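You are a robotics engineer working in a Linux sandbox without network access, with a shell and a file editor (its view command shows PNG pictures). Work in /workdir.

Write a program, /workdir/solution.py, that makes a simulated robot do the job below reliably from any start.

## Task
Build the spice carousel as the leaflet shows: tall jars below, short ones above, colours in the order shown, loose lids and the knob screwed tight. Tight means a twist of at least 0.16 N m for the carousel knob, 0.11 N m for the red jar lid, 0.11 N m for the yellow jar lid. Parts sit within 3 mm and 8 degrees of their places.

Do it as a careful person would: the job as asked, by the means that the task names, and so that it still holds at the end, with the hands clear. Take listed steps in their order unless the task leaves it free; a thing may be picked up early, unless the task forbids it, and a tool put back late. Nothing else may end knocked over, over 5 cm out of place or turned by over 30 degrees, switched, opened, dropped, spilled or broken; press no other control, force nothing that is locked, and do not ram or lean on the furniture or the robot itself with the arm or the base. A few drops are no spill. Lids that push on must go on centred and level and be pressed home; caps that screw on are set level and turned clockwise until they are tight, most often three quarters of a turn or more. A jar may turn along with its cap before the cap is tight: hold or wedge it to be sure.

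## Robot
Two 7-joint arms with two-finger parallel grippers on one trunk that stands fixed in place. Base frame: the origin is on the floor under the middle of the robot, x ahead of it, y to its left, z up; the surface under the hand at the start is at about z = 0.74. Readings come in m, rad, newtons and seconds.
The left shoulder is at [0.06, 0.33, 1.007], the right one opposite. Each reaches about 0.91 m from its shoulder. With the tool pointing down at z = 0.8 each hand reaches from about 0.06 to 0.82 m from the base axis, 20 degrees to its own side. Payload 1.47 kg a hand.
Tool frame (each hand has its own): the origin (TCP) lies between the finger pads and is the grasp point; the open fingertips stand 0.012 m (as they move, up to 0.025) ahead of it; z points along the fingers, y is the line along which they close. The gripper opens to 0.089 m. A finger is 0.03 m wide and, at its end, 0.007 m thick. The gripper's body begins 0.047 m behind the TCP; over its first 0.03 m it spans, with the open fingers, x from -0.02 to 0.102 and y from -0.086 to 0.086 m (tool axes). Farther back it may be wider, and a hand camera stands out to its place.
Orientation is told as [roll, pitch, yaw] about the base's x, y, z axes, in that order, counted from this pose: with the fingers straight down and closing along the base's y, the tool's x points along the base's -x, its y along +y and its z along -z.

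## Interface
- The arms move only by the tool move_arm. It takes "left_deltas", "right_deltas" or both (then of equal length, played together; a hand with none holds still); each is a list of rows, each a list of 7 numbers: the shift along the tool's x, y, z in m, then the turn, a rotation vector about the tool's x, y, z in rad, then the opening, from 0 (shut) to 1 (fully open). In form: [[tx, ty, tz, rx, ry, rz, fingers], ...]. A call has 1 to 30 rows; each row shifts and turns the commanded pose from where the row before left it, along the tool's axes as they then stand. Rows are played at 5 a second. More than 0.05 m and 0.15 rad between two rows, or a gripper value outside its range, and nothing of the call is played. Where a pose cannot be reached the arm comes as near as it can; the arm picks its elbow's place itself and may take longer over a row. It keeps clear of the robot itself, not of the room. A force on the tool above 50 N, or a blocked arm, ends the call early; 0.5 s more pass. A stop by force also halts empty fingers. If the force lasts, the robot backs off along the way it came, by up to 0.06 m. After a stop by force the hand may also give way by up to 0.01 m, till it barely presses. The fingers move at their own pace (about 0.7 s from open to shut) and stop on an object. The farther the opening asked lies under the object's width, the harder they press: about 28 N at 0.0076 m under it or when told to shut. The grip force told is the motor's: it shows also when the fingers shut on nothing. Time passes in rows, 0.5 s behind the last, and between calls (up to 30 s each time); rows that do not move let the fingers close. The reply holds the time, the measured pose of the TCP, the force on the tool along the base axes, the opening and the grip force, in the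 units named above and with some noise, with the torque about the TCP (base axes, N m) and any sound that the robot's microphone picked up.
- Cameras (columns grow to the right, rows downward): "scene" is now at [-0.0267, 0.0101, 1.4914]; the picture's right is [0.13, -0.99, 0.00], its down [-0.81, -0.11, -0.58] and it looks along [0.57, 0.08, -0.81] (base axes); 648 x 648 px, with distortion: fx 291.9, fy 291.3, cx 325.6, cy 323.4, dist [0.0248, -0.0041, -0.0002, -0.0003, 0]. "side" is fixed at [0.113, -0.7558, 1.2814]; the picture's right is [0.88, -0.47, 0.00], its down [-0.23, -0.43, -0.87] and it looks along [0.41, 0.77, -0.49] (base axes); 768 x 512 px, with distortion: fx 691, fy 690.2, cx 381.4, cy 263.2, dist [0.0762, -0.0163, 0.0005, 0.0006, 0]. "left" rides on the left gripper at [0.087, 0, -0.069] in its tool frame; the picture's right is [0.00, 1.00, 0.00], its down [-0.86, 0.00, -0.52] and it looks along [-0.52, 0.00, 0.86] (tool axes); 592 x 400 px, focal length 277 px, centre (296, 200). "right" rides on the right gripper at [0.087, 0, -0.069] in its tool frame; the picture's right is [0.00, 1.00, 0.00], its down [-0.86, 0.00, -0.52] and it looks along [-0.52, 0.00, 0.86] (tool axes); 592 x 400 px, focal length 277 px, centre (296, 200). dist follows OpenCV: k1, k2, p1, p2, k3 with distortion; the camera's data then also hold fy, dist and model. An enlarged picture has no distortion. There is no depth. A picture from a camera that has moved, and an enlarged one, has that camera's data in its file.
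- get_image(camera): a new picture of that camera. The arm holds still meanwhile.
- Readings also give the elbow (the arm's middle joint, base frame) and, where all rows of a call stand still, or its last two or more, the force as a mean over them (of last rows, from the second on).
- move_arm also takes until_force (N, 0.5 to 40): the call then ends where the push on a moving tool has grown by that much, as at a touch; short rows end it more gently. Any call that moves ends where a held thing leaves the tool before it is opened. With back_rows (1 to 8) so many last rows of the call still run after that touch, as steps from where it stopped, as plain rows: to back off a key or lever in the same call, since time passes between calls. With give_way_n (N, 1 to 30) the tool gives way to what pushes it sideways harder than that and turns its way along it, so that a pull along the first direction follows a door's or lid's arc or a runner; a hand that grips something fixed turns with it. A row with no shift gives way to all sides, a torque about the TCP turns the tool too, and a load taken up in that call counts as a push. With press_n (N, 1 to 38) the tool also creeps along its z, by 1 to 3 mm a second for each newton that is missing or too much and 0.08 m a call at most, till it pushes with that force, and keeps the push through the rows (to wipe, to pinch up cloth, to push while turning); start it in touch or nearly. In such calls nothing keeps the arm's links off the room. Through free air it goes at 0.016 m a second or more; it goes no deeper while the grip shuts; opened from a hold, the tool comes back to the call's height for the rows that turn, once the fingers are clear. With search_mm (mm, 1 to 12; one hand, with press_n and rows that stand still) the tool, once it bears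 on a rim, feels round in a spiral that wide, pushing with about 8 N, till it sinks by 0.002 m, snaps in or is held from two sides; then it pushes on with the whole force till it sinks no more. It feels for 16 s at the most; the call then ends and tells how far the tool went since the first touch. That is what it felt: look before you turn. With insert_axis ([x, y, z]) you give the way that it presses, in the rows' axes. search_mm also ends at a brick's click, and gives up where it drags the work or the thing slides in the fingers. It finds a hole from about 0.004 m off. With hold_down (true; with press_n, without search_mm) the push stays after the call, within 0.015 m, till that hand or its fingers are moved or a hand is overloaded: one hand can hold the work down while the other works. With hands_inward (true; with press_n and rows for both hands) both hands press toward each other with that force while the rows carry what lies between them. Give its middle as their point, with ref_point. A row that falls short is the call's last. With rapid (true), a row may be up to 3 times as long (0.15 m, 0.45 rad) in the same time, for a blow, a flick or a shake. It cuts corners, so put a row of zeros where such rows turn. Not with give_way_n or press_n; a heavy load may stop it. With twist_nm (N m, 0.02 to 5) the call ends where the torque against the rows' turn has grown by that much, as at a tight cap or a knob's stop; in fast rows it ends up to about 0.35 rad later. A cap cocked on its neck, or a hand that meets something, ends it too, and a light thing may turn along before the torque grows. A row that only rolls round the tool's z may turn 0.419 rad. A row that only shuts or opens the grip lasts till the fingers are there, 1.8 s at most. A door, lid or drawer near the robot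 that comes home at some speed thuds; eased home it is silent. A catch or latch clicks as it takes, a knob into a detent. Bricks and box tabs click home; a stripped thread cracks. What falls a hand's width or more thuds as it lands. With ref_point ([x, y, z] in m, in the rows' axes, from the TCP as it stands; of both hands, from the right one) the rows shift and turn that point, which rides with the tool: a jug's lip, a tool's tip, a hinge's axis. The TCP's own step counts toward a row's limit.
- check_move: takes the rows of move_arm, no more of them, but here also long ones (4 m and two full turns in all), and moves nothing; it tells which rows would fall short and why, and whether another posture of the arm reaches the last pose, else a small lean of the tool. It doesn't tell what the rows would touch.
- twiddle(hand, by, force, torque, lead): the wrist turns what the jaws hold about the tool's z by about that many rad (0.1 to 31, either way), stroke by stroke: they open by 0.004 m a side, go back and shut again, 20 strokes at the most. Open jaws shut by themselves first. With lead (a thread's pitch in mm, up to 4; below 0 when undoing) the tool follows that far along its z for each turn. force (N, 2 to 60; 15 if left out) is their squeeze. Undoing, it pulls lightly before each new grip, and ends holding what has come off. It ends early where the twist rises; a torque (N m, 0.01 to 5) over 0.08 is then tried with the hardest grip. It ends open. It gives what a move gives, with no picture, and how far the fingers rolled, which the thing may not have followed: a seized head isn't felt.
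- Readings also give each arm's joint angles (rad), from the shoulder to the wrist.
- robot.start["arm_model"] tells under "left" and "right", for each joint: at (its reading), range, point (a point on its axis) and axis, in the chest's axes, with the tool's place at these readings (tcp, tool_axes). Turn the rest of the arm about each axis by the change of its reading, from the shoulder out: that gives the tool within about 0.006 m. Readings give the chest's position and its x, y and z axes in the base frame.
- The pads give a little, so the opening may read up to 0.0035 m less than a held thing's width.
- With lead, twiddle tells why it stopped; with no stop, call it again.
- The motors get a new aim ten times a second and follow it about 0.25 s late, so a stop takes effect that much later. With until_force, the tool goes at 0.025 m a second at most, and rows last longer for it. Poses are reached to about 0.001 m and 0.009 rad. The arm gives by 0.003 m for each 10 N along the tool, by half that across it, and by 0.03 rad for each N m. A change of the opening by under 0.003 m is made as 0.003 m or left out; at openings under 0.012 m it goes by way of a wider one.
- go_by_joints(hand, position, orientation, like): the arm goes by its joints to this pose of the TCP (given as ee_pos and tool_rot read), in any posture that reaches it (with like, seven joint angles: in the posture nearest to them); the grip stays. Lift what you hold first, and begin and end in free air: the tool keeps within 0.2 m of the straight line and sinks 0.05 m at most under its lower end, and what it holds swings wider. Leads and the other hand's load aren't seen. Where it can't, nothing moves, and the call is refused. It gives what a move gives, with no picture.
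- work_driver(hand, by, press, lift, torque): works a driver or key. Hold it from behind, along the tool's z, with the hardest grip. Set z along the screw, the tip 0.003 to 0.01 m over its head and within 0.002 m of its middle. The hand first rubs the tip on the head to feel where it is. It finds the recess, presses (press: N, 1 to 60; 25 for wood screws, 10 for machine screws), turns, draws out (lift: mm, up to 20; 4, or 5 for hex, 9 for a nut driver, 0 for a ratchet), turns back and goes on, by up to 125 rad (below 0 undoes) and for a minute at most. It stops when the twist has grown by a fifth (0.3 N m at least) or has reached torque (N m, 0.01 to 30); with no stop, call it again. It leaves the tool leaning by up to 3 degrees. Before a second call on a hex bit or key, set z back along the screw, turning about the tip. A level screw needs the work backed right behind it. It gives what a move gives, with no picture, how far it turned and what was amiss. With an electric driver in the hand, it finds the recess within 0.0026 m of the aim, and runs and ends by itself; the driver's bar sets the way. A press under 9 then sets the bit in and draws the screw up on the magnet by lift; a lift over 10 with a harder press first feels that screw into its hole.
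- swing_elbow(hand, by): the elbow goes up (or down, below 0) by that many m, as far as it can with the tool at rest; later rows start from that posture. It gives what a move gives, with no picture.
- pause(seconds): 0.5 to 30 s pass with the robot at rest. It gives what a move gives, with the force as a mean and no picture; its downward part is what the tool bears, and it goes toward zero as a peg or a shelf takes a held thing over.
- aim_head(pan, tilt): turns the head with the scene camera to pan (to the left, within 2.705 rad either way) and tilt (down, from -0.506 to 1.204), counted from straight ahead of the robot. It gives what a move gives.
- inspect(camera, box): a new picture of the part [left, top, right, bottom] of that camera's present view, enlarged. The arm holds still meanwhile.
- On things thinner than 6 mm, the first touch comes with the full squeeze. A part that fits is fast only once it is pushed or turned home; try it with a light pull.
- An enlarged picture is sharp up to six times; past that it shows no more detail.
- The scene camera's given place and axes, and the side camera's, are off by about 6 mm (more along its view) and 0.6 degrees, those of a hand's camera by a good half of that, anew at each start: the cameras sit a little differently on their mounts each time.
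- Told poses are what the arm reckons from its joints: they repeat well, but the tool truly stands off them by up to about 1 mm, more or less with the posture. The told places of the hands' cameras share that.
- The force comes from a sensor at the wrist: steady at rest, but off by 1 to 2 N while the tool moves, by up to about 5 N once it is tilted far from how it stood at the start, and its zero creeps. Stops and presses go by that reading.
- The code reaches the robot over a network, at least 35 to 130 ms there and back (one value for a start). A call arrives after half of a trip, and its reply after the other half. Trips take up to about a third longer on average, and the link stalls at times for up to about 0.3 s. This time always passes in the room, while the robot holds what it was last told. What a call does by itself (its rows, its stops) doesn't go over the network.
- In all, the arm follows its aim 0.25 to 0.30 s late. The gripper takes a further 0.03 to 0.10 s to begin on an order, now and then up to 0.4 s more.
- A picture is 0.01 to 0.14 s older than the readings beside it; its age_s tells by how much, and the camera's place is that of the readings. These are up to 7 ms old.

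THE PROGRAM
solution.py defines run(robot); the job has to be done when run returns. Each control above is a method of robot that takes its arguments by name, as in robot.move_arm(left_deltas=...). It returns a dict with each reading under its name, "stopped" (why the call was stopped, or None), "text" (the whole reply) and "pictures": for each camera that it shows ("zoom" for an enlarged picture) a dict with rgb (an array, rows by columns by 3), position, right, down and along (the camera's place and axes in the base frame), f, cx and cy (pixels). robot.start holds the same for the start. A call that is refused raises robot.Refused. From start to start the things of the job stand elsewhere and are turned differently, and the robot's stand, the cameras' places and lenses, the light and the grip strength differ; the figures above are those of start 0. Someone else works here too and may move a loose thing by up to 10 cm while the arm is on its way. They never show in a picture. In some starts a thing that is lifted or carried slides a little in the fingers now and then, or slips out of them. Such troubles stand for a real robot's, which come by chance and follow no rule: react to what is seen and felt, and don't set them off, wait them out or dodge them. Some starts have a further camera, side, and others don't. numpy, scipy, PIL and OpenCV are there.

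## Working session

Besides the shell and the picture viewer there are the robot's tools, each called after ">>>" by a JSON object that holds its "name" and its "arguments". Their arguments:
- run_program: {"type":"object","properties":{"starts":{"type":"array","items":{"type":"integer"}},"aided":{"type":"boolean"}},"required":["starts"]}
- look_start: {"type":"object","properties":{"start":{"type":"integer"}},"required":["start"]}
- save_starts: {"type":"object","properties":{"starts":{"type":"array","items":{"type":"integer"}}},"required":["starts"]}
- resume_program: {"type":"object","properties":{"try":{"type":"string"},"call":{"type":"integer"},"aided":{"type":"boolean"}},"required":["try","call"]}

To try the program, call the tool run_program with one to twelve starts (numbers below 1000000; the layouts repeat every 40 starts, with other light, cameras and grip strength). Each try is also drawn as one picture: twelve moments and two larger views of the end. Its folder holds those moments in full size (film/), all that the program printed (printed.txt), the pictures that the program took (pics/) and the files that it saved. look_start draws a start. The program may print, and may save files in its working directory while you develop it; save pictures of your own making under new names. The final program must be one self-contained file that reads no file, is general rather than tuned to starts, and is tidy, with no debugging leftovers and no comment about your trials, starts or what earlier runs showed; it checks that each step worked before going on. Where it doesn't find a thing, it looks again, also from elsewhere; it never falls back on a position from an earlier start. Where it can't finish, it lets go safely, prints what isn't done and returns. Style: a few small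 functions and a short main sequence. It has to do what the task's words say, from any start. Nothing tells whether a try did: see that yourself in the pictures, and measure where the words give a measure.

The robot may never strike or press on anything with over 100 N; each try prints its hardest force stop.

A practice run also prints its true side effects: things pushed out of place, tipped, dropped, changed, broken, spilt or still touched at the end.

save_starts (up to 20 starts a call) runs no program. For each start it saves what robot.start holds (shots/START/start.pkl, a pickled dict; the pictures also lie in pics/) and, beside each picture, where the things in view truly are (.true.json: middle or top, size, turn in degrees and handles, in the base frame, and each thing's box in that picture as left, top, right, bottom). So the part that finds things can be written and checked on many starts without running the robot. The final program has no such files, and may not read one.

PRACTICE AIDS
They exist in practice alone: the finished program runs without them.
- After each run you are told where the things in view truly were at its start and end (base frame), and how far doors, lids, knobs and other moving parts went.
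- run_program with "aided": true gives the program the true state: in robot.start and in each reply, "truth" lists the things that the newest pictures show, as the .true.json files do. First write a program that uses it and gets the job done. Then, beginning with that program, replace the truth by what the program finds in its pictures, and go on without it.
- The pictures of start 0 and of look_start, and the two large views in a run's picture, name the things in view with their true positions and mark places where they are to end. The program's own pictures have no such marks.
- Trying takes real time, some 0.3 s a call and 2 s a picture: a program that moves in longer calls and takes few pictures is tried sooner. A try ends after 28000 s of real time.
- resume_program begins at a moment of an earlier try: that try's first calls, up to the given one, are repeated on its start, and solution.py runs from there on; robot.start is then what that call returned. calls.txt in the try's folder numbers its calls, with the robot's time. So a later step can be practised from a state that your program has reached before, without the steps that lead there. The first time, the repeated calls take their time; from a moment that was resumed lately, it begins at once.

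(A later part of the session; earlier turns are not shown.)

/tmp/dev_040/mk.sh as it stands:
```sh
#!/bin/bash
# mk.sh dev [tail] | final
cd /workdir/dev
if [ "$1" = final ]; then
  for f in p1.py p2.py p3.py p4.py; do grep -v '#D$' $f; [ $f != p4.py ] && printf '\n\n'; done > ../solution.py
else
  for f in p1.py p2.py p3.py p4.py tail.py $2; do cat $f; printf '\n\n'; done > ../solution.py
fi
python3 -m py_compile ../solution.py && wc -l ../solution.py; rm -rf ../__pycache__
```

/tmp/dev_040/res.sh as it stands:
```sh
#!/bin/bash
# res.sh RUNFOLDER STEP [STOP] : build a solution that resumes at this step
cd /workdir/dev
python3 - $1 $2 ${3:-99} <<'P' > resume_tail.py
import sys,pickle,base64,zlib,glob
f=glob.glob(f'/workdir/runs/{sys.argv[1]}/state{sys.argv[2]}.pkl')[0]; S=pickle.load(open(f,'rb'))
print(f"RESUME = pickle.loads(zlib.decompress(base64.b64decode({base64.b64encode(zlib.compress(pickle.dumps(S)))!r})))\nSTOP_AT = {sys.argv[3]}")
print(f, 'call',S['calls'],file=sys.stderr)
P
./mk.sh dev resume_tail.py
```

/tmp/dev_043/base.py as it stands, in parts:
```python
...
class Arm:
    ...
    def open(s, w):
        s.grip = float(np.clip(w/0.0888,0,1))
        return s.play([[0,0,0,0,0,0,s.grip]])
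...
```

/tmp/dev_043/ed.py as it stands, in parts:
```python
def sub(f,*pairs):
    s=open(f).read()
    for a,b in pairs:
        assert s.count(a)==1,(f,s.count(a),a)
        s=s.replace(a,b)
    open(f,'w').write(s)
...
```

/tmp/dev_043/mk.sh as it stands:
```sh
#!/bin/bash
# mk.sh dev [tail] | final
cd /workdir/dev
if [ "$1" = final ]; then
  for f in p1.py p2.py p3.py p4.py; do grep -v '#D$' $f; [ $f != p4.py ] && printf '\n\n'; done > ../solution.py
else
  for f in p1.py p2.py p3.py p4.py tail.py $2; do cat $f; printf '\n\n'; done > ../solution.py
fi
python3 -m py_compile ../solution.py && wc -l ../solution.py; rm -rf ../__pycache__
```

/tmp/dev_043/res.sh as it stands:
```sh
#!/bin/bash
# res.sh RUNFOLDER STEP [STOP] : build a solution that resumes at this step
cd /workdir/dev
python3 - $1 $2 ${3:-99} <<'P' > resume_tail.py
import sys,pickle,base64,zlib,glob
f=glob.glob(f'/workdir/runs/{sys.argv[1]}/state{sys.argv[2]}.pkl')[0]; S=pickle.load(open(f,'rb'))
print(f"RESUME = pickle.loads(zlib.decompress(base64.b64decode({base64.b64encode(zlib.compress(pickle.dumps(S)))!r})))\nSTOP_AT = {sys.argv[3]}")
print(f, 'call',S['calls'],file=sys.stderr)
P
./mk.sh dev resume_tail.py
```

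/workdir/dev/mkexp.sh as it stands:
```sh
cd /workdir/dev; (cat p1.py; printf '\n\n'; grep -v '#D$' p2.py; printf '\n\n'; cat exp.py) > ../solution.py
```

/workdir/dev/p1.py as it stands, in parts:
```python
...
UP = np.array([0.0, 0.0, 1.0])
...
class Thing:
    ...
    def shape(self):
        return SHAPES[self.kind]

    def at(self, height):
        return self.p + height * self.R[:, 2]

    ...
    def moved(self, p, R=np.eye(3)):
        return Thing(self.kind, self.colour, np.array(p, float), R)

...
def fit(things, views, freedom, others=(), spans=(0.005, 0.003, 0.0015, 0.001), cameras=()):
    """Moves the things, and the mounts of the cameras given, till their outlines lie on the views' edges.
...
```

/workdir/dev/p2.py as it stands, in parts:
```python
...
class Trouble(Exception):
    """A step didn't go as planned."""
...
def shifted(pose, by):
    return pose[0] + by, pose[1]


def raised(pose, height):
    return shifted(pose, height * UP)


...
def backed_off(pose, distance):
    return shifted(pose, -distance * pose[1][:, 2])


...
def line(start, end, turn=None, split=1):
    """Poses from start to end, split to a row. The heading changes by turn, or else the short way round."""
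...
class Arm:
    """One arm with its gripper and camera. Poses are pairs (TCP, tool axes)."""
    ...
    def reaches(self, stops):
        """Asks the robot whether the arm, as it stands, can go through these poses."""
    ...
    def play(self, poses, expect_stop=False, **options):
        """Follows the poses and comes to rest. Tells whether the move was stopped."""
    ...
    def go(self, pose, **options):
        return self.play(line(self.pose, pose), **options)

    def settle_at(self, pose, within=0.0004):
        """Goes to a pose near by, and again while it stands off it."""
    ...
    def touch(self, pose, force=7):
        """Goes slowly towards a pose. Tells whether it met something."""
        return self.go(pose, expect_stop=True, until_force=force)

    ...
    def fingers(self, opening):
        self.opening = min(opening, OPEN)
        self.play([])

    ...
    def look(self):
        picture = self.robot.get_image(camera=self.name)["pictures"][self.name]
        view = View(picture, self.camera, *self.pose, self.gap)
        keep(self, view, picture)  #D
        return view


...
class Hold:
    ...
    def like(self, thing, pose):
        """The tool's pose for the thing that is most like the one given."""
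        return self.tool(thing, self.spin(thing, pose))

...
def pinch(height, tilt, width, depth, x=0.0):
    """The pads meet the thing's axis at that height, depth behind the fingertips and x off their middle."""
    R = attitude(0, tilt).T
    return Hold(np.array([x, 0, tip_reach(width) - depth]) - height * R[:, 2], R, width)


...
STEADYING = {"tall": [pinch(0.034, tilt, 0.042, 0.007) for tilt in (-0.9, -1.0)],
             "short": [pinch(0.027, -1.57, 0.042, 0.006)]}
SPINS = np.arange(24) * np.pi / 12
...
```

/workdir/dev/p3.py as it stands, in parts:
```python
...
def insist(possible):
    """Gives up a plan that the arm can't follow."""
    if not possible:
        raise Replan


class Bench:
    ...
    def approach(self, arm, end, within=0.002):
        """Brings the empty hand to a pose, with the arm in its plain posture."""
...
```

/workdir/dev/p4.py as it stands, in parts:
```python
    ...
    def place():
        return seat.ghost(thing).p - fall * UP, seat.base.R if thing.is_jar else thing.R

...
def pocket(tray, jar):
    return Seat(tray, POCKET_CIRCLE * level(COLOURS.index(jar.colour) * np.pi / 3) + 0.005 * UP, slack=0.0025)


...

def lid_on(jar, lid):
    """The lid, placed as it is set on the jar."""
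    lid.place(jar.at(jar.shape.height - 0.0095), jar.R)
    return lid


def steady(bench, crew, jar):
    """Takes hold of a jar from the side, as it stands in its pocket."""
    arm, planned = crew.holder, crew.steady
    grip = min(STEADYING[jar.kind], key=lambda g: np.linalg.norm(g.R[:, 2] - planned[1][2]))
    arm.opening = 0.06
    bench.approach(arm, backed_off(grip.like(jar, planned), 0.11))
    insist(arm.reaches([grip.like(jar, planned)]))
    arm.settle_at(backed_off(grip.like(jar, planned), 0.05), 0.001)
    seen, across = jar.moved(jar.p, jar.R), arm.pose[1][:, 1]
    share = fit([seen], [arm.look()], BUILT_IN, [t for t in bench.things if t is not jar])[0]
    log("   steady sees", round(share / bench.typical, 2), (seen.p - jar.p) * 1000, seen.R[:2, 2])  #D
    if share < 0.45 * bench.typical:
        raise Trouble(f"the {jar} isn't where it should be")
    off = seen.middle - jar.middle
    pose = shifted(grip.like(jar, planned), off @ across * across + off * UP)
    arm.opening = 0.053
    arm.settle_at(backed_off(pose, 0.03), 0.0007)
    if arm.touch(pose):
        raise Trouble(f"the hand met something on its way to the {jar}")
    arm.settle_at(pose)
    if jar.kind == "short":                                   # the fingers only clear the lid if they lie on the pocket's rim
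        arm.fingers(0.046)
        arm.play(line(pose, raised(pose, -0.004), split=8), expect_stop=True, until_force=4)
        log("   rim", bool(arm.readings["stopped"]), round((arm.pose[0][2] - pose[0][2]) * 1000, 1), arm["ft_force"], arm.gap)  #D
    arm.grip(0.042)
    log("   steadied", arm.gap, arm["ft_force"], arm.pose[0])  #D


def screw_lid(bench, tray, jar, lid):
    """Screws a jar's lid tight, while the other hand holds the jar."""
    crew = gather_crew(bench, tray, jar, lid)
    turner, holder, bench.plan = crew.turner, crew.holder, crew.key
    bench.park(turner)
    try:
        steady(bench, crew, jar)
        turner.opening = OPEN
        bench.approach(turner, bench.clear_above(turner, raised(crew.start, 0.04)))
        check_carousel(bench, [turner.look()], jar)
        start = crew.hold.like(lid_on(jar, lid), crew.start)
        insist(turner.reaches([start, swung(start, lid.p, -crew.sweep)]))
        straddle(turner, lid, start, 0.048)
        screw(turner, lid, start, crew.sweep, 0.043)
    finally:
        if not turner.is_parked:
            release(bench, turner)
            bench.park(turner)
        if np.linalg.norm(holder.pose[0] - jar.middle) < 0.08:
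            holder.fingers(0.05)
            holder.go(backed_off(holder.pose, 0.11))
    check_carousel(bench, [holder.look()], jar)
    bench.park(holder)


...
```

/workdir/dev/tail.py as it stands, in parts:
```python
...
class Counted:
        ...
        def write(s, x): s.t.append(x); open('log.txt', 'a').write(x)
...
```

```bash
cd /workdir/dev; cat ed.py; cat > e26.py <<'E'
from ed import *
sub('p2.py', '"short": [pinch(0.027, -1.57, 0.042, 0.006)]', '"short": [pinch(0.029, -1.57, 0.042, 0.006)]')
s = open('p4.py').read()
a, b = s.index('def lid_on(jar, lid):'), s.index('def screw_lid(')
s = s[:a] + '''def lid_on(jar, lid):
    """The lid, placed level as it is set on the jar."""
    lid.place(jar.at(jar.shape.height - 0.0095), np.eye(3))
    return lid


def steady(bench, crew, jar):
    """Takes hold of a jar from the side, as it stands in its pocket."""
    jar.place(jar.middle - jar.shape.height / 2 * UP, np.eye(3))
    grip = min(STEADYING[jar.kind], key=lambda g: np.linalg.norm(g.R[:, 2] - crew.steady[1][2]))
    arm, pose = crew.holder, grip.like(jar, crew.steady)
    arm.opening = 0.06
    bench.approach(arm, backed_off(pose, 0.11))
    insist(arm.reaches([pose]))
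    arm.settle_at(backed_off(pose, 0.05), 0.001)
    seen, across = jar.moved(jar.p, jar.R), pose[1][:, 1]
    share = fit([seen], [arm.look()], BUILT_IN, [t for t in bench.things if t is not jar])[0]
    log("   steady sees", round(share / bench.typical, 2), (seen.p - jar.p) * 1000, seen.R[:2, 2])  #D
    if share < 0.45 * bench.typical:
        raise Trouble(f"the {jar} isn't where it should be")
    pose = shifted(pose, (seen.middle - jar.middle) @ across * across)
    arm.opening = 0.053
    arm.settle_at(backed_off(pose, 0.03), 0.0007)
    if arm.touch(pose):
        raise Trouble(f"the hand met something on its way to the {jar}")
    arm.settle_at(pose, 0.0007)
    if jar.kind == "short":                                   # the fingers only clear the lid if they lie on the pocket's rim
        arm.fingers(0.046)
        if not arm.play(line(pose, raised(pose, -0.015), split=18), expect_stop=True, until_force=4):
            raise Trouble(f"the hand doesn't find the rim round the {jar}")
        log("   rim", bool(arm.readings["stopped"]), round((arm.pose[0][2] - pose[0][2]) * 1000, 1), arm["ft_force"], arm.gap)  #D
    arm.grip(0.042)
    log("   steadied", arm.gap, arm["ft_force"], arm.pose[0])  #D


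''' + s[b:]
open('p4.py', 'w').write(s)
E
python3 e26.py; grep -n "middle" p1.py | head -4; ./res.sh 046_start74 23 24
```

```text
def sub(f,*pairs):
    s=open(f).read()
    for a,b in pairs:
        assert s.count(a)==1,(f,s.count(a),a)
        s=s.replace(a,b)
    open(f,'w').write(s)
def between(f,a,b,new):
    s=open(f).read(); i=s.index(a); j=s.index(b,i) if b else len(s)
    open(f,'w').write(s[:i]+new+s[j:])
106:    """A part with its pose: p is the middle of its underside, the third column of R its axis."""
127:    def middle(self):
161:            gap = np.linalg.norm(rays[:, ::4] - other.middle, axis=2).min(initial=1)
253:        span = max(span * self.f / np.linalg.norm(thing.middle - self.p), 1.5)
1835 ../solution.py
Traceback (most recent call last):
  File "/workdir/dev/e26.py", line 2, in <module>
    sub('p2.py', '"short": [pinch(0.027, -1.57, 0.042, 0.006)]', '"short": [pinch(0.029, -1.57, 0.042, 0.006)]')
    ~~~^^^^^^^^^^^^^^^^^^^^^^^^^^^^^^^^^^^^^^^^^^^^^^^^^^^^^^^^^^^^^^^^^^^^^^^^^^^^^^^^^^^^^^^^^^^^^^^^^^^^^^^^^
  File "/workdir/dev/ed.py", line 3, in sub
    for a,b in pairs:
        ^^^
ValueError: too many values to unpack (expected 2)
/workdir/runs/046_start74/state23.pkl call 855
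```

```bash
cd /workdir/dev; sed -i "2s/.*/sub('p2.py', ('\"short\": [pinch(0.027, -1.57, 0.042, 0.006)]', '\"short\": [pinch(0.029, -1.57, 0.042, 0.006)]'))/" e26.py; python3 e26.py && ./res.sh 046_start74 23 24; grep -n "0.029, -1.57" p2.py
```

```text
1836 ../solution.py
277:             "short": [pinch(0.029, -1.57, 0.042, 0.006)]}/workdir/runs/046_start74/state23.pkl call 855
```

>>> {"name": "resume_program", "arguments": {"try": "046_start74", "call": 855}}

```text
start 74: the program ran to its end; ended at 1532 s after 180 calls; force stops 0; side effects: none; picture: runs/060_start74/film.png
truly, at the start (base frame, m): carousel foot middle [0.774, 0.093, 0.831], turned -89.0 degrees; glide ring middle [0.558, 0.15, 0.75], turned 130.0 degrees; spacer sleeve middle [0.509, -0.036, 0.781], turned 115.0 degrees; carousel tray middle [0.845, 0.316, 0.761], turned -159.0 degrees; paprika jar middle [0.61, 0.588, 0.761], turned 7.0 degrees; cumin jar middle [0.643, 0.211, 0.787], turned 96.0 degrees; oregano jar middle [0.546, 0.516, 0.788], turned 86.0 degrees; salt jar middle [0.717, 0.468, 0.788], turned 173.0 degrees; pepper jar middle [0.622, 0.141, 0.788], turned 4.0 degrees; garlic jar middle [0.677, 0.276, 0.788], turned -159.0 degrees; carousel tray middle [0.786, -0.122, 0.761], turned -89.0 degrees; chili jar middle [0.66, -0.184, 0.772], turned -101.0 degrees; turmeric jar middle [0.533, -0.288, 0.773], turned -135.0 degrees; coriander jar middle [0.645, -0.029, 0.773], turned -116.0 degrees; thyme jar middle [0.613, -0.297, 0.773], turned 169.0 degrees; cloves jar middle [0.584, -0.166, 0.773], turned -55.0 degrees
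truly, at the end (base frame, m): carousel foot middle [0.774, 0.092, 0.831], turned -89.0 degrees; spacer sleeve middle [0.774, 0.092, 0.837], turned 139.0 degrees; carousel tray middle [0.775, 0.092, 0.787], turned -41.0 degrees; paprika jar middle [0.717, 0.102, 0.818], turned 29.0 degrees; cumin jar middle [0.738, 0.049, 0.818], turned 164.0 degrees; oregano jar middle [0.794, 0.037, 0.819], turned 168.0 degrees; salt jar middle [0.832, 0.081, 0.819], turned -39.0 degrees; garlic jar middle [0.755, 0.147, 0.819], turned 139.0 degrees; carousel tray middle [0.775, 0.093, 0.887], turned 74.0 degrees; chili jar middle [0.734, 0.052, 0.903], turned 85.0 degrees; turmeric jar middle [0.788, 0.036, 0.904], turned 21.0 degrees; coriander jar middle [0.831, 0.076, 0.904], turned 37.0 degrees; thyme jar middle [0.817, 0.133, 0.904], turned -10.0 degrees; cloves jar middle [0.76, 0.148, 0.904], turned 147.0 degrees; ginger jar middle [0.719, 0.11, 0.904], turned -163.0 degrees; carousel knob middle [0.647, 0.072, 0.761], turned -44.0 degrees
DONE troubles 1 resurveys 1
```

```bash
cd /workdir; cd runs/$(ls -t runs | head -1); cut -c1-150 log.txt | grep -v "refit wood"
```

```text
== 23 red lid of the short jar call 855 clock 1248.2 real 0
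[855/-1] crew 1.19 left turn 2.46 hold 3 sweep 0.52
[855/-1] turn 1.23 by yellow short jar left 0
[860/0]    refit yellow short jar 1.15 [ 0.2 -0.3] -0.9 [0.7389 0.1355 0.8777] [ 0.012 -0.005] 1.188
[869/1] turn 1.215 by black short jar left 1
[874/2]    refit black short jar 1.12 [ 0.6 -0.6] 0.2 [0.8298 0.1096 0.8767] [-0.001  0.004] 2.442
[888/3]    swung right [-0.9  1.2  1.8  2.6  0.3 -0.9  1.8] [ 0.4  0.1  0.   2.6  0.  -1.   2.9] [-0.  0.  0.]
[893/4]    steady sees 0.87 [0.5 2.  1.1] [ 0.0147 -0.0038]
Trouble: the hand doesn't find the rim round the red short jar
[907/4] resurvey
[942/18] crew 1.18 left turn 0.3 hold 3 sweep 0.79
[942/18] turn 0.3 by red short jar right 1
[948/19]    refit red short jar 1.38 [0.7 1.5] 0.6 [0.7238 0.0659 0.8777] [ 0.003 -0.   ] -0.008
[963/20]    swung right [-1.1  1.2  1.8  2.6  0.2 -0.7  1.9] [ 0.3  0.1  0.   2.6  0.  -1.   2.8] [-0. -1.  0.]
[968/21]    steady sees 0.97 [2.6 0.3 0. ] [0.0284 0.0278]
[972/21]    rim True -12.2 [-1.   0.5  2. ] 0.0459
[973/21]    steadied 0.0422 [-0.9  0.3  1.7] [0.7226 0.0397 0.8944]
[977/22]    refit red short jar 1.2 [ 0.4 -0.3] 2.4 [0.7331 0.0513 0.875 ] [-0.027 -0.04 ] 0.005
[1018/22]    stroke 6.27 0.79 True 0.03 [ 0.7  1.2 -0.2] 0.9479
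[1022/22]    stroke 6.34 0.25 True -0.057 [ 0.5  1.2 -0.5] 0.9467
[1025/22]    stroke 6.36 0.25 True -0.068 [ 0.8  1.3 -0.5] 0.9475
[1025/22] tight after 6.36
[1033/23]    refit red short jar 0.77 [0.1 0.2] 0.1 [0.7358 0.0518 0.8762] [-0.014 -0.014] 0.014
DONE troubles 1 resurveys 1
```

```bash
cd /workdir; awk '($1>=893 && $1<=902) || ($1>=969 && $1<=973) {print $1, $25,$26,$27,$28,$29,$30}' runs/060_start74/joints.txt
```

```text
894 0.686 0.033 0.907 1.965 -1.567 -1.243
895 0.708 0.052 0.907 -1.024 -1.567 1.751
896 0.707 0.053 0.907 2.122 -1.567 -1.395
897 0.709 0.053 0.907 -1.065 -1.565 1.785
898 0.708 0.052 0.907 2.126 -1.567 -1.396
899 0.708 0.053 0.907 2.129 -1.568 -1.400
900 0.708 0.052 0.895 2.803 -1.566 -2.082
901 0.708 0.052 0.892 -0.209 -1.570 0.928
902 0.625 -0.021 0.893 -0.190 -1.571 0.907
969 0.701 0.019 0.906 -2.508 -1.567 -2.992
970 0.723 0.039 0.906 -2.477 -1.567 -3.023
971 0.723 0.039 0.907 0.510 -1.569 0.274
972 0.723 0.040 0.894 2.726 -1.569 -1.934
973 0.723 0.040 0.894 2.938 -1.566 -2.143
```

```bash
cd /workdir/dev; cat > exp.py <<'E'
def run(robot):
    import cv2
    R = dict(robot.start); L, H = Arm(robot, R, 'left'), Arm(robot, R, 'right')
    H.opening = 0.046
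    out = []
    def show(tag):
        out.append(f"{tag} H {H.pose[0].round(4)} {H.gap} {H['ft_force']} {H['torque']} {(R['stopped'] or '')[11:18]}")
    def shot(tag):
        for cam, box in (('side', [379, 197, 453, 271]), ('right', [150, 130, 440, 400])):
            cv2.imwrite(f'z_{tag}_{cam}.png', robot.inspect(camera=cam, box=box)['pictures']['zoom']['rgb'][..., ::-1])
    hp = H.pose; show('start'); shot('a')
    for dz in np.arange(2, 21, 2) / 1000:
        H.go(raised(hp, -dz)); show(f'{dz}')
        if H['ft_force'][2] > 8: break
    shot('b')
    open('out.txt', 'w').write('\n'.join(out) + '\n')
E
bash mkexp.sh
```

```text
(no output)
```

>>> {"name": "resume_program", "arguments": {"try": "060_start74", "call": 899}}

```text
start 74: the program ran to its end; ended at 1326 s after 13 calls; force stops 0; side effects: spice tray short is still touched; picture: runs/061_start74/film.png
truly, at the start (base frame, m): carousel foot middle [0.774, 0.093, 0.831], turned -89.0 degrees; glide ring middle [0.558, 0.15, 0.75], turned 130.0 degrees; spacer sleeve middle [0.509, -0.036, 0.781], turned 115.0 degrees; carousel tray middle [0.845, 0.316, 0.761], turned -159.0 degrees; paprika jar middle [0.61, 0.588, 0.761], turned 7.0 degrees; cumin jar middle [0.643, 0.211, 0.787], turned 96.0 degrees; oregano jar middle [0.546, 0.516, 0.788], turned 86.0 degrees; salt jar middle [0.717, 0.468, 0.788], turned 173.0 degrees; pepper jar middle [0.622, 0.141, 0.788], turned 4.0 degrees; garlic jar middle [0.677, 0.276, 0.788], turned -159.0 degrees; carousel tray middle [0.786, -0.122, 0.761], turned -89.0 degrees; chili jar middle [0.66, -0.184, 0.772], turned -101.0 degrees; turmeric jar middle [0.533, -0.288, 0.773], turned -135.0 degrees; coriander jar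 middle [0.645, -0.029, 0.773], turned -116.0 degrees; thyme jar middle [0.613, -0.297, 0.773], turned 169.0 degrees; cloves jar middle [0.584, -0.166, 0.773], turned -55.0 degrees
truly, at the end (base frame, m): carousel foot middle [0.774, 0.092, 0.831], turned -89.0 degrees; spacer sleeve middle [0.775, 0.092, 0.837], turned 135.0 degrees; carousel tray middle [0.775, 0.092, 0.787], turned -41.0 degrees; paprika jar middle [0.718, 0.103, 0.818], turned 28.0 degrees; cumin jar middle [0.737, 0.049, 0.818], turned 163.0 degrees; oregano jar middle [0.793, 0.037, 0.819], turned 167.0 degrees; salt jar middle [0.832, 0.08, 0.819], turned -40.0 degrees; pepper jar middle [0.813, 0.135, 0.819], turned 149.0 degrees; garlic jar middle [0.756, 0.147, 0.819], turned 138.0 degrees; carousel tray middle [0.774, 0.093, 0.887], turned 58.0 degrees; chili jar middle [0.721, 0.066, 0.9], turned 70.0 degrees; turmeric jar middle [0.77, 0.033, 0.903], turned 5.0 degrees; coriander jar middle [0.823, 0.06, 0.905], turned 21.0 degrees; thyme jar middle [0.826, 0.119, 0.907], turned -27.0 degrees; cloves jar middle [0.775, 0.149, 0.906], turned 130.0 degrees; ginger jar middle [0.725, 0.124, 0.904], turned -179.0 degrees
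```

```bash
cd /workdir; cd runs/$(ls -t runs | head -1); cat out.txt; python3 -c "
import cv2,numpy as np
ims=[cv2.imread(f'z_{t}_{c}.png') for t in 'ab' for c in ('side','right')]
print([i.shape for i in ims]); ims=[cv2.resize(i,(750,500)) for i in ims]
cv2.imwrite('/tmp/m.png',np.vstack([np.hstack(ims[:2]),np.hstack(ims[2:])]))"
```

```text
start H [0.7076 0.0523 0.9066] 0.0459 [-0.9  0.2  0.1] [ 0.   0.  -0.1] 
0.002 H [0.7075 0.0524 0.9043] 0.0459 [-1.   0.3  0.1] [ 0.    0.   -0.13] 
0.004 H [0.7075 0.0523 0.9034] 0.0459 [-0.9  0.3  0.1] [ 0.    0.01 -0.11] 
0.006 H [0.7075 0.0524 0.9004] 0.0459 [-1.1  0.3  0.3] [-0.02  0.03 -0.14] 
0.008 H [0.7078 0.052  0.899 ] 0.0459 [-0.8  0.2  0. ] [ 0.01 -0.01 -0.11] 
0.01 H [0.7078 0.0521 0.8957] 0.0459 [-0.8  0.3  0.4] [-0.02  0.01 -0.12] 
0.012 H [0.7077 0.0521 0.8954] 0.0459 [-1.   0.3  1.7] [-0.02 -0.02 -0.1 ] 
0.014 H [0.7078 0.0526 0.8944] 0.0459 [-1.5 -0.6  3.5] [ 0.   -0.06 -0.15] 
0.016 H [0.7083 0.0521 0.8933] 0.0459 [-1.   0.6  6.2] [ 0.   -0.15 -0.13] 
0.018 H [0.7081 0.0524 0.8929] 0.0459 [ 0.2  1.2 10.1] [ 0.05 -0.29 -0.09] 
[(512, 768, 3), (400, 592, 3), (512, 768, 3), (400, 592, 3)]
```

View /tmp/m.png

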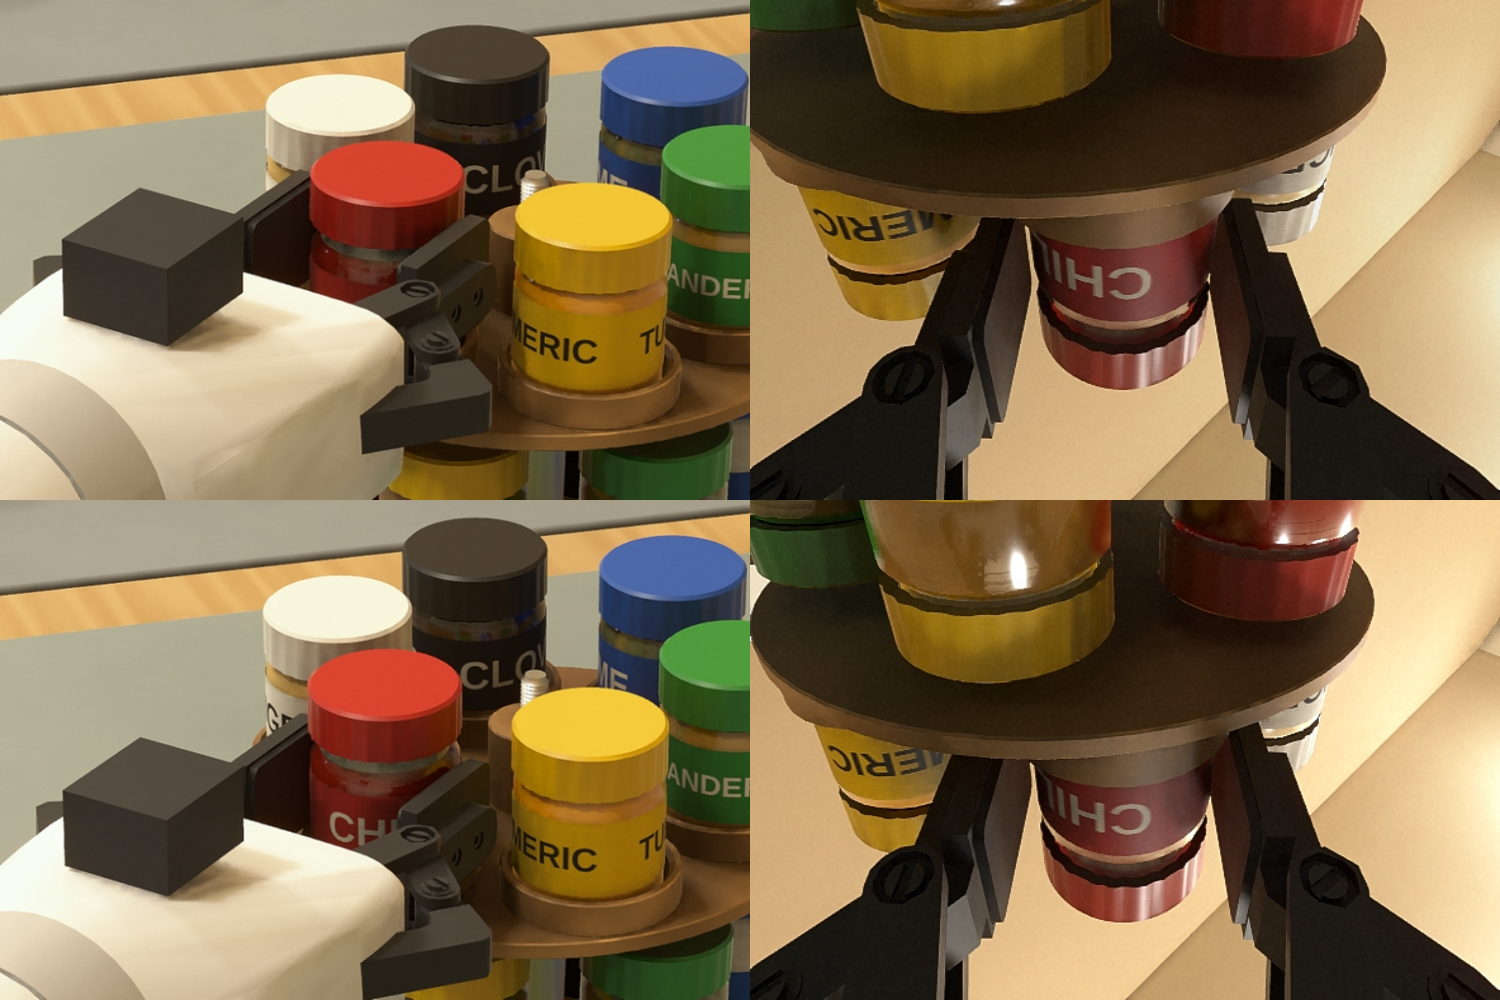

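```bash
cd /workdir/dev; cat > e27.py <<'E'
from ed import *
sub('p4.py', ('''line(pose, raised(pose, -0.015), split=18), expect_stop=True, until_force=4):
            raise Trouble(f"the hand doesn't find the rim round the {jar}")
''', '''line(pose, raised(pose, -0.022), split=22), expect_stop=True, until_force=4):
            raise Trouble(f"the hand doesn't find the rim round the {jar}")
        arm.go(raised(arm.pose, 0.0012))                      # lets the tray come level again
'''))
E
python3 e27.py; ./mk.sh dev; cp -r /workdir/dev /tmp/dev_062
```

```text
1833 ../solution.py
```

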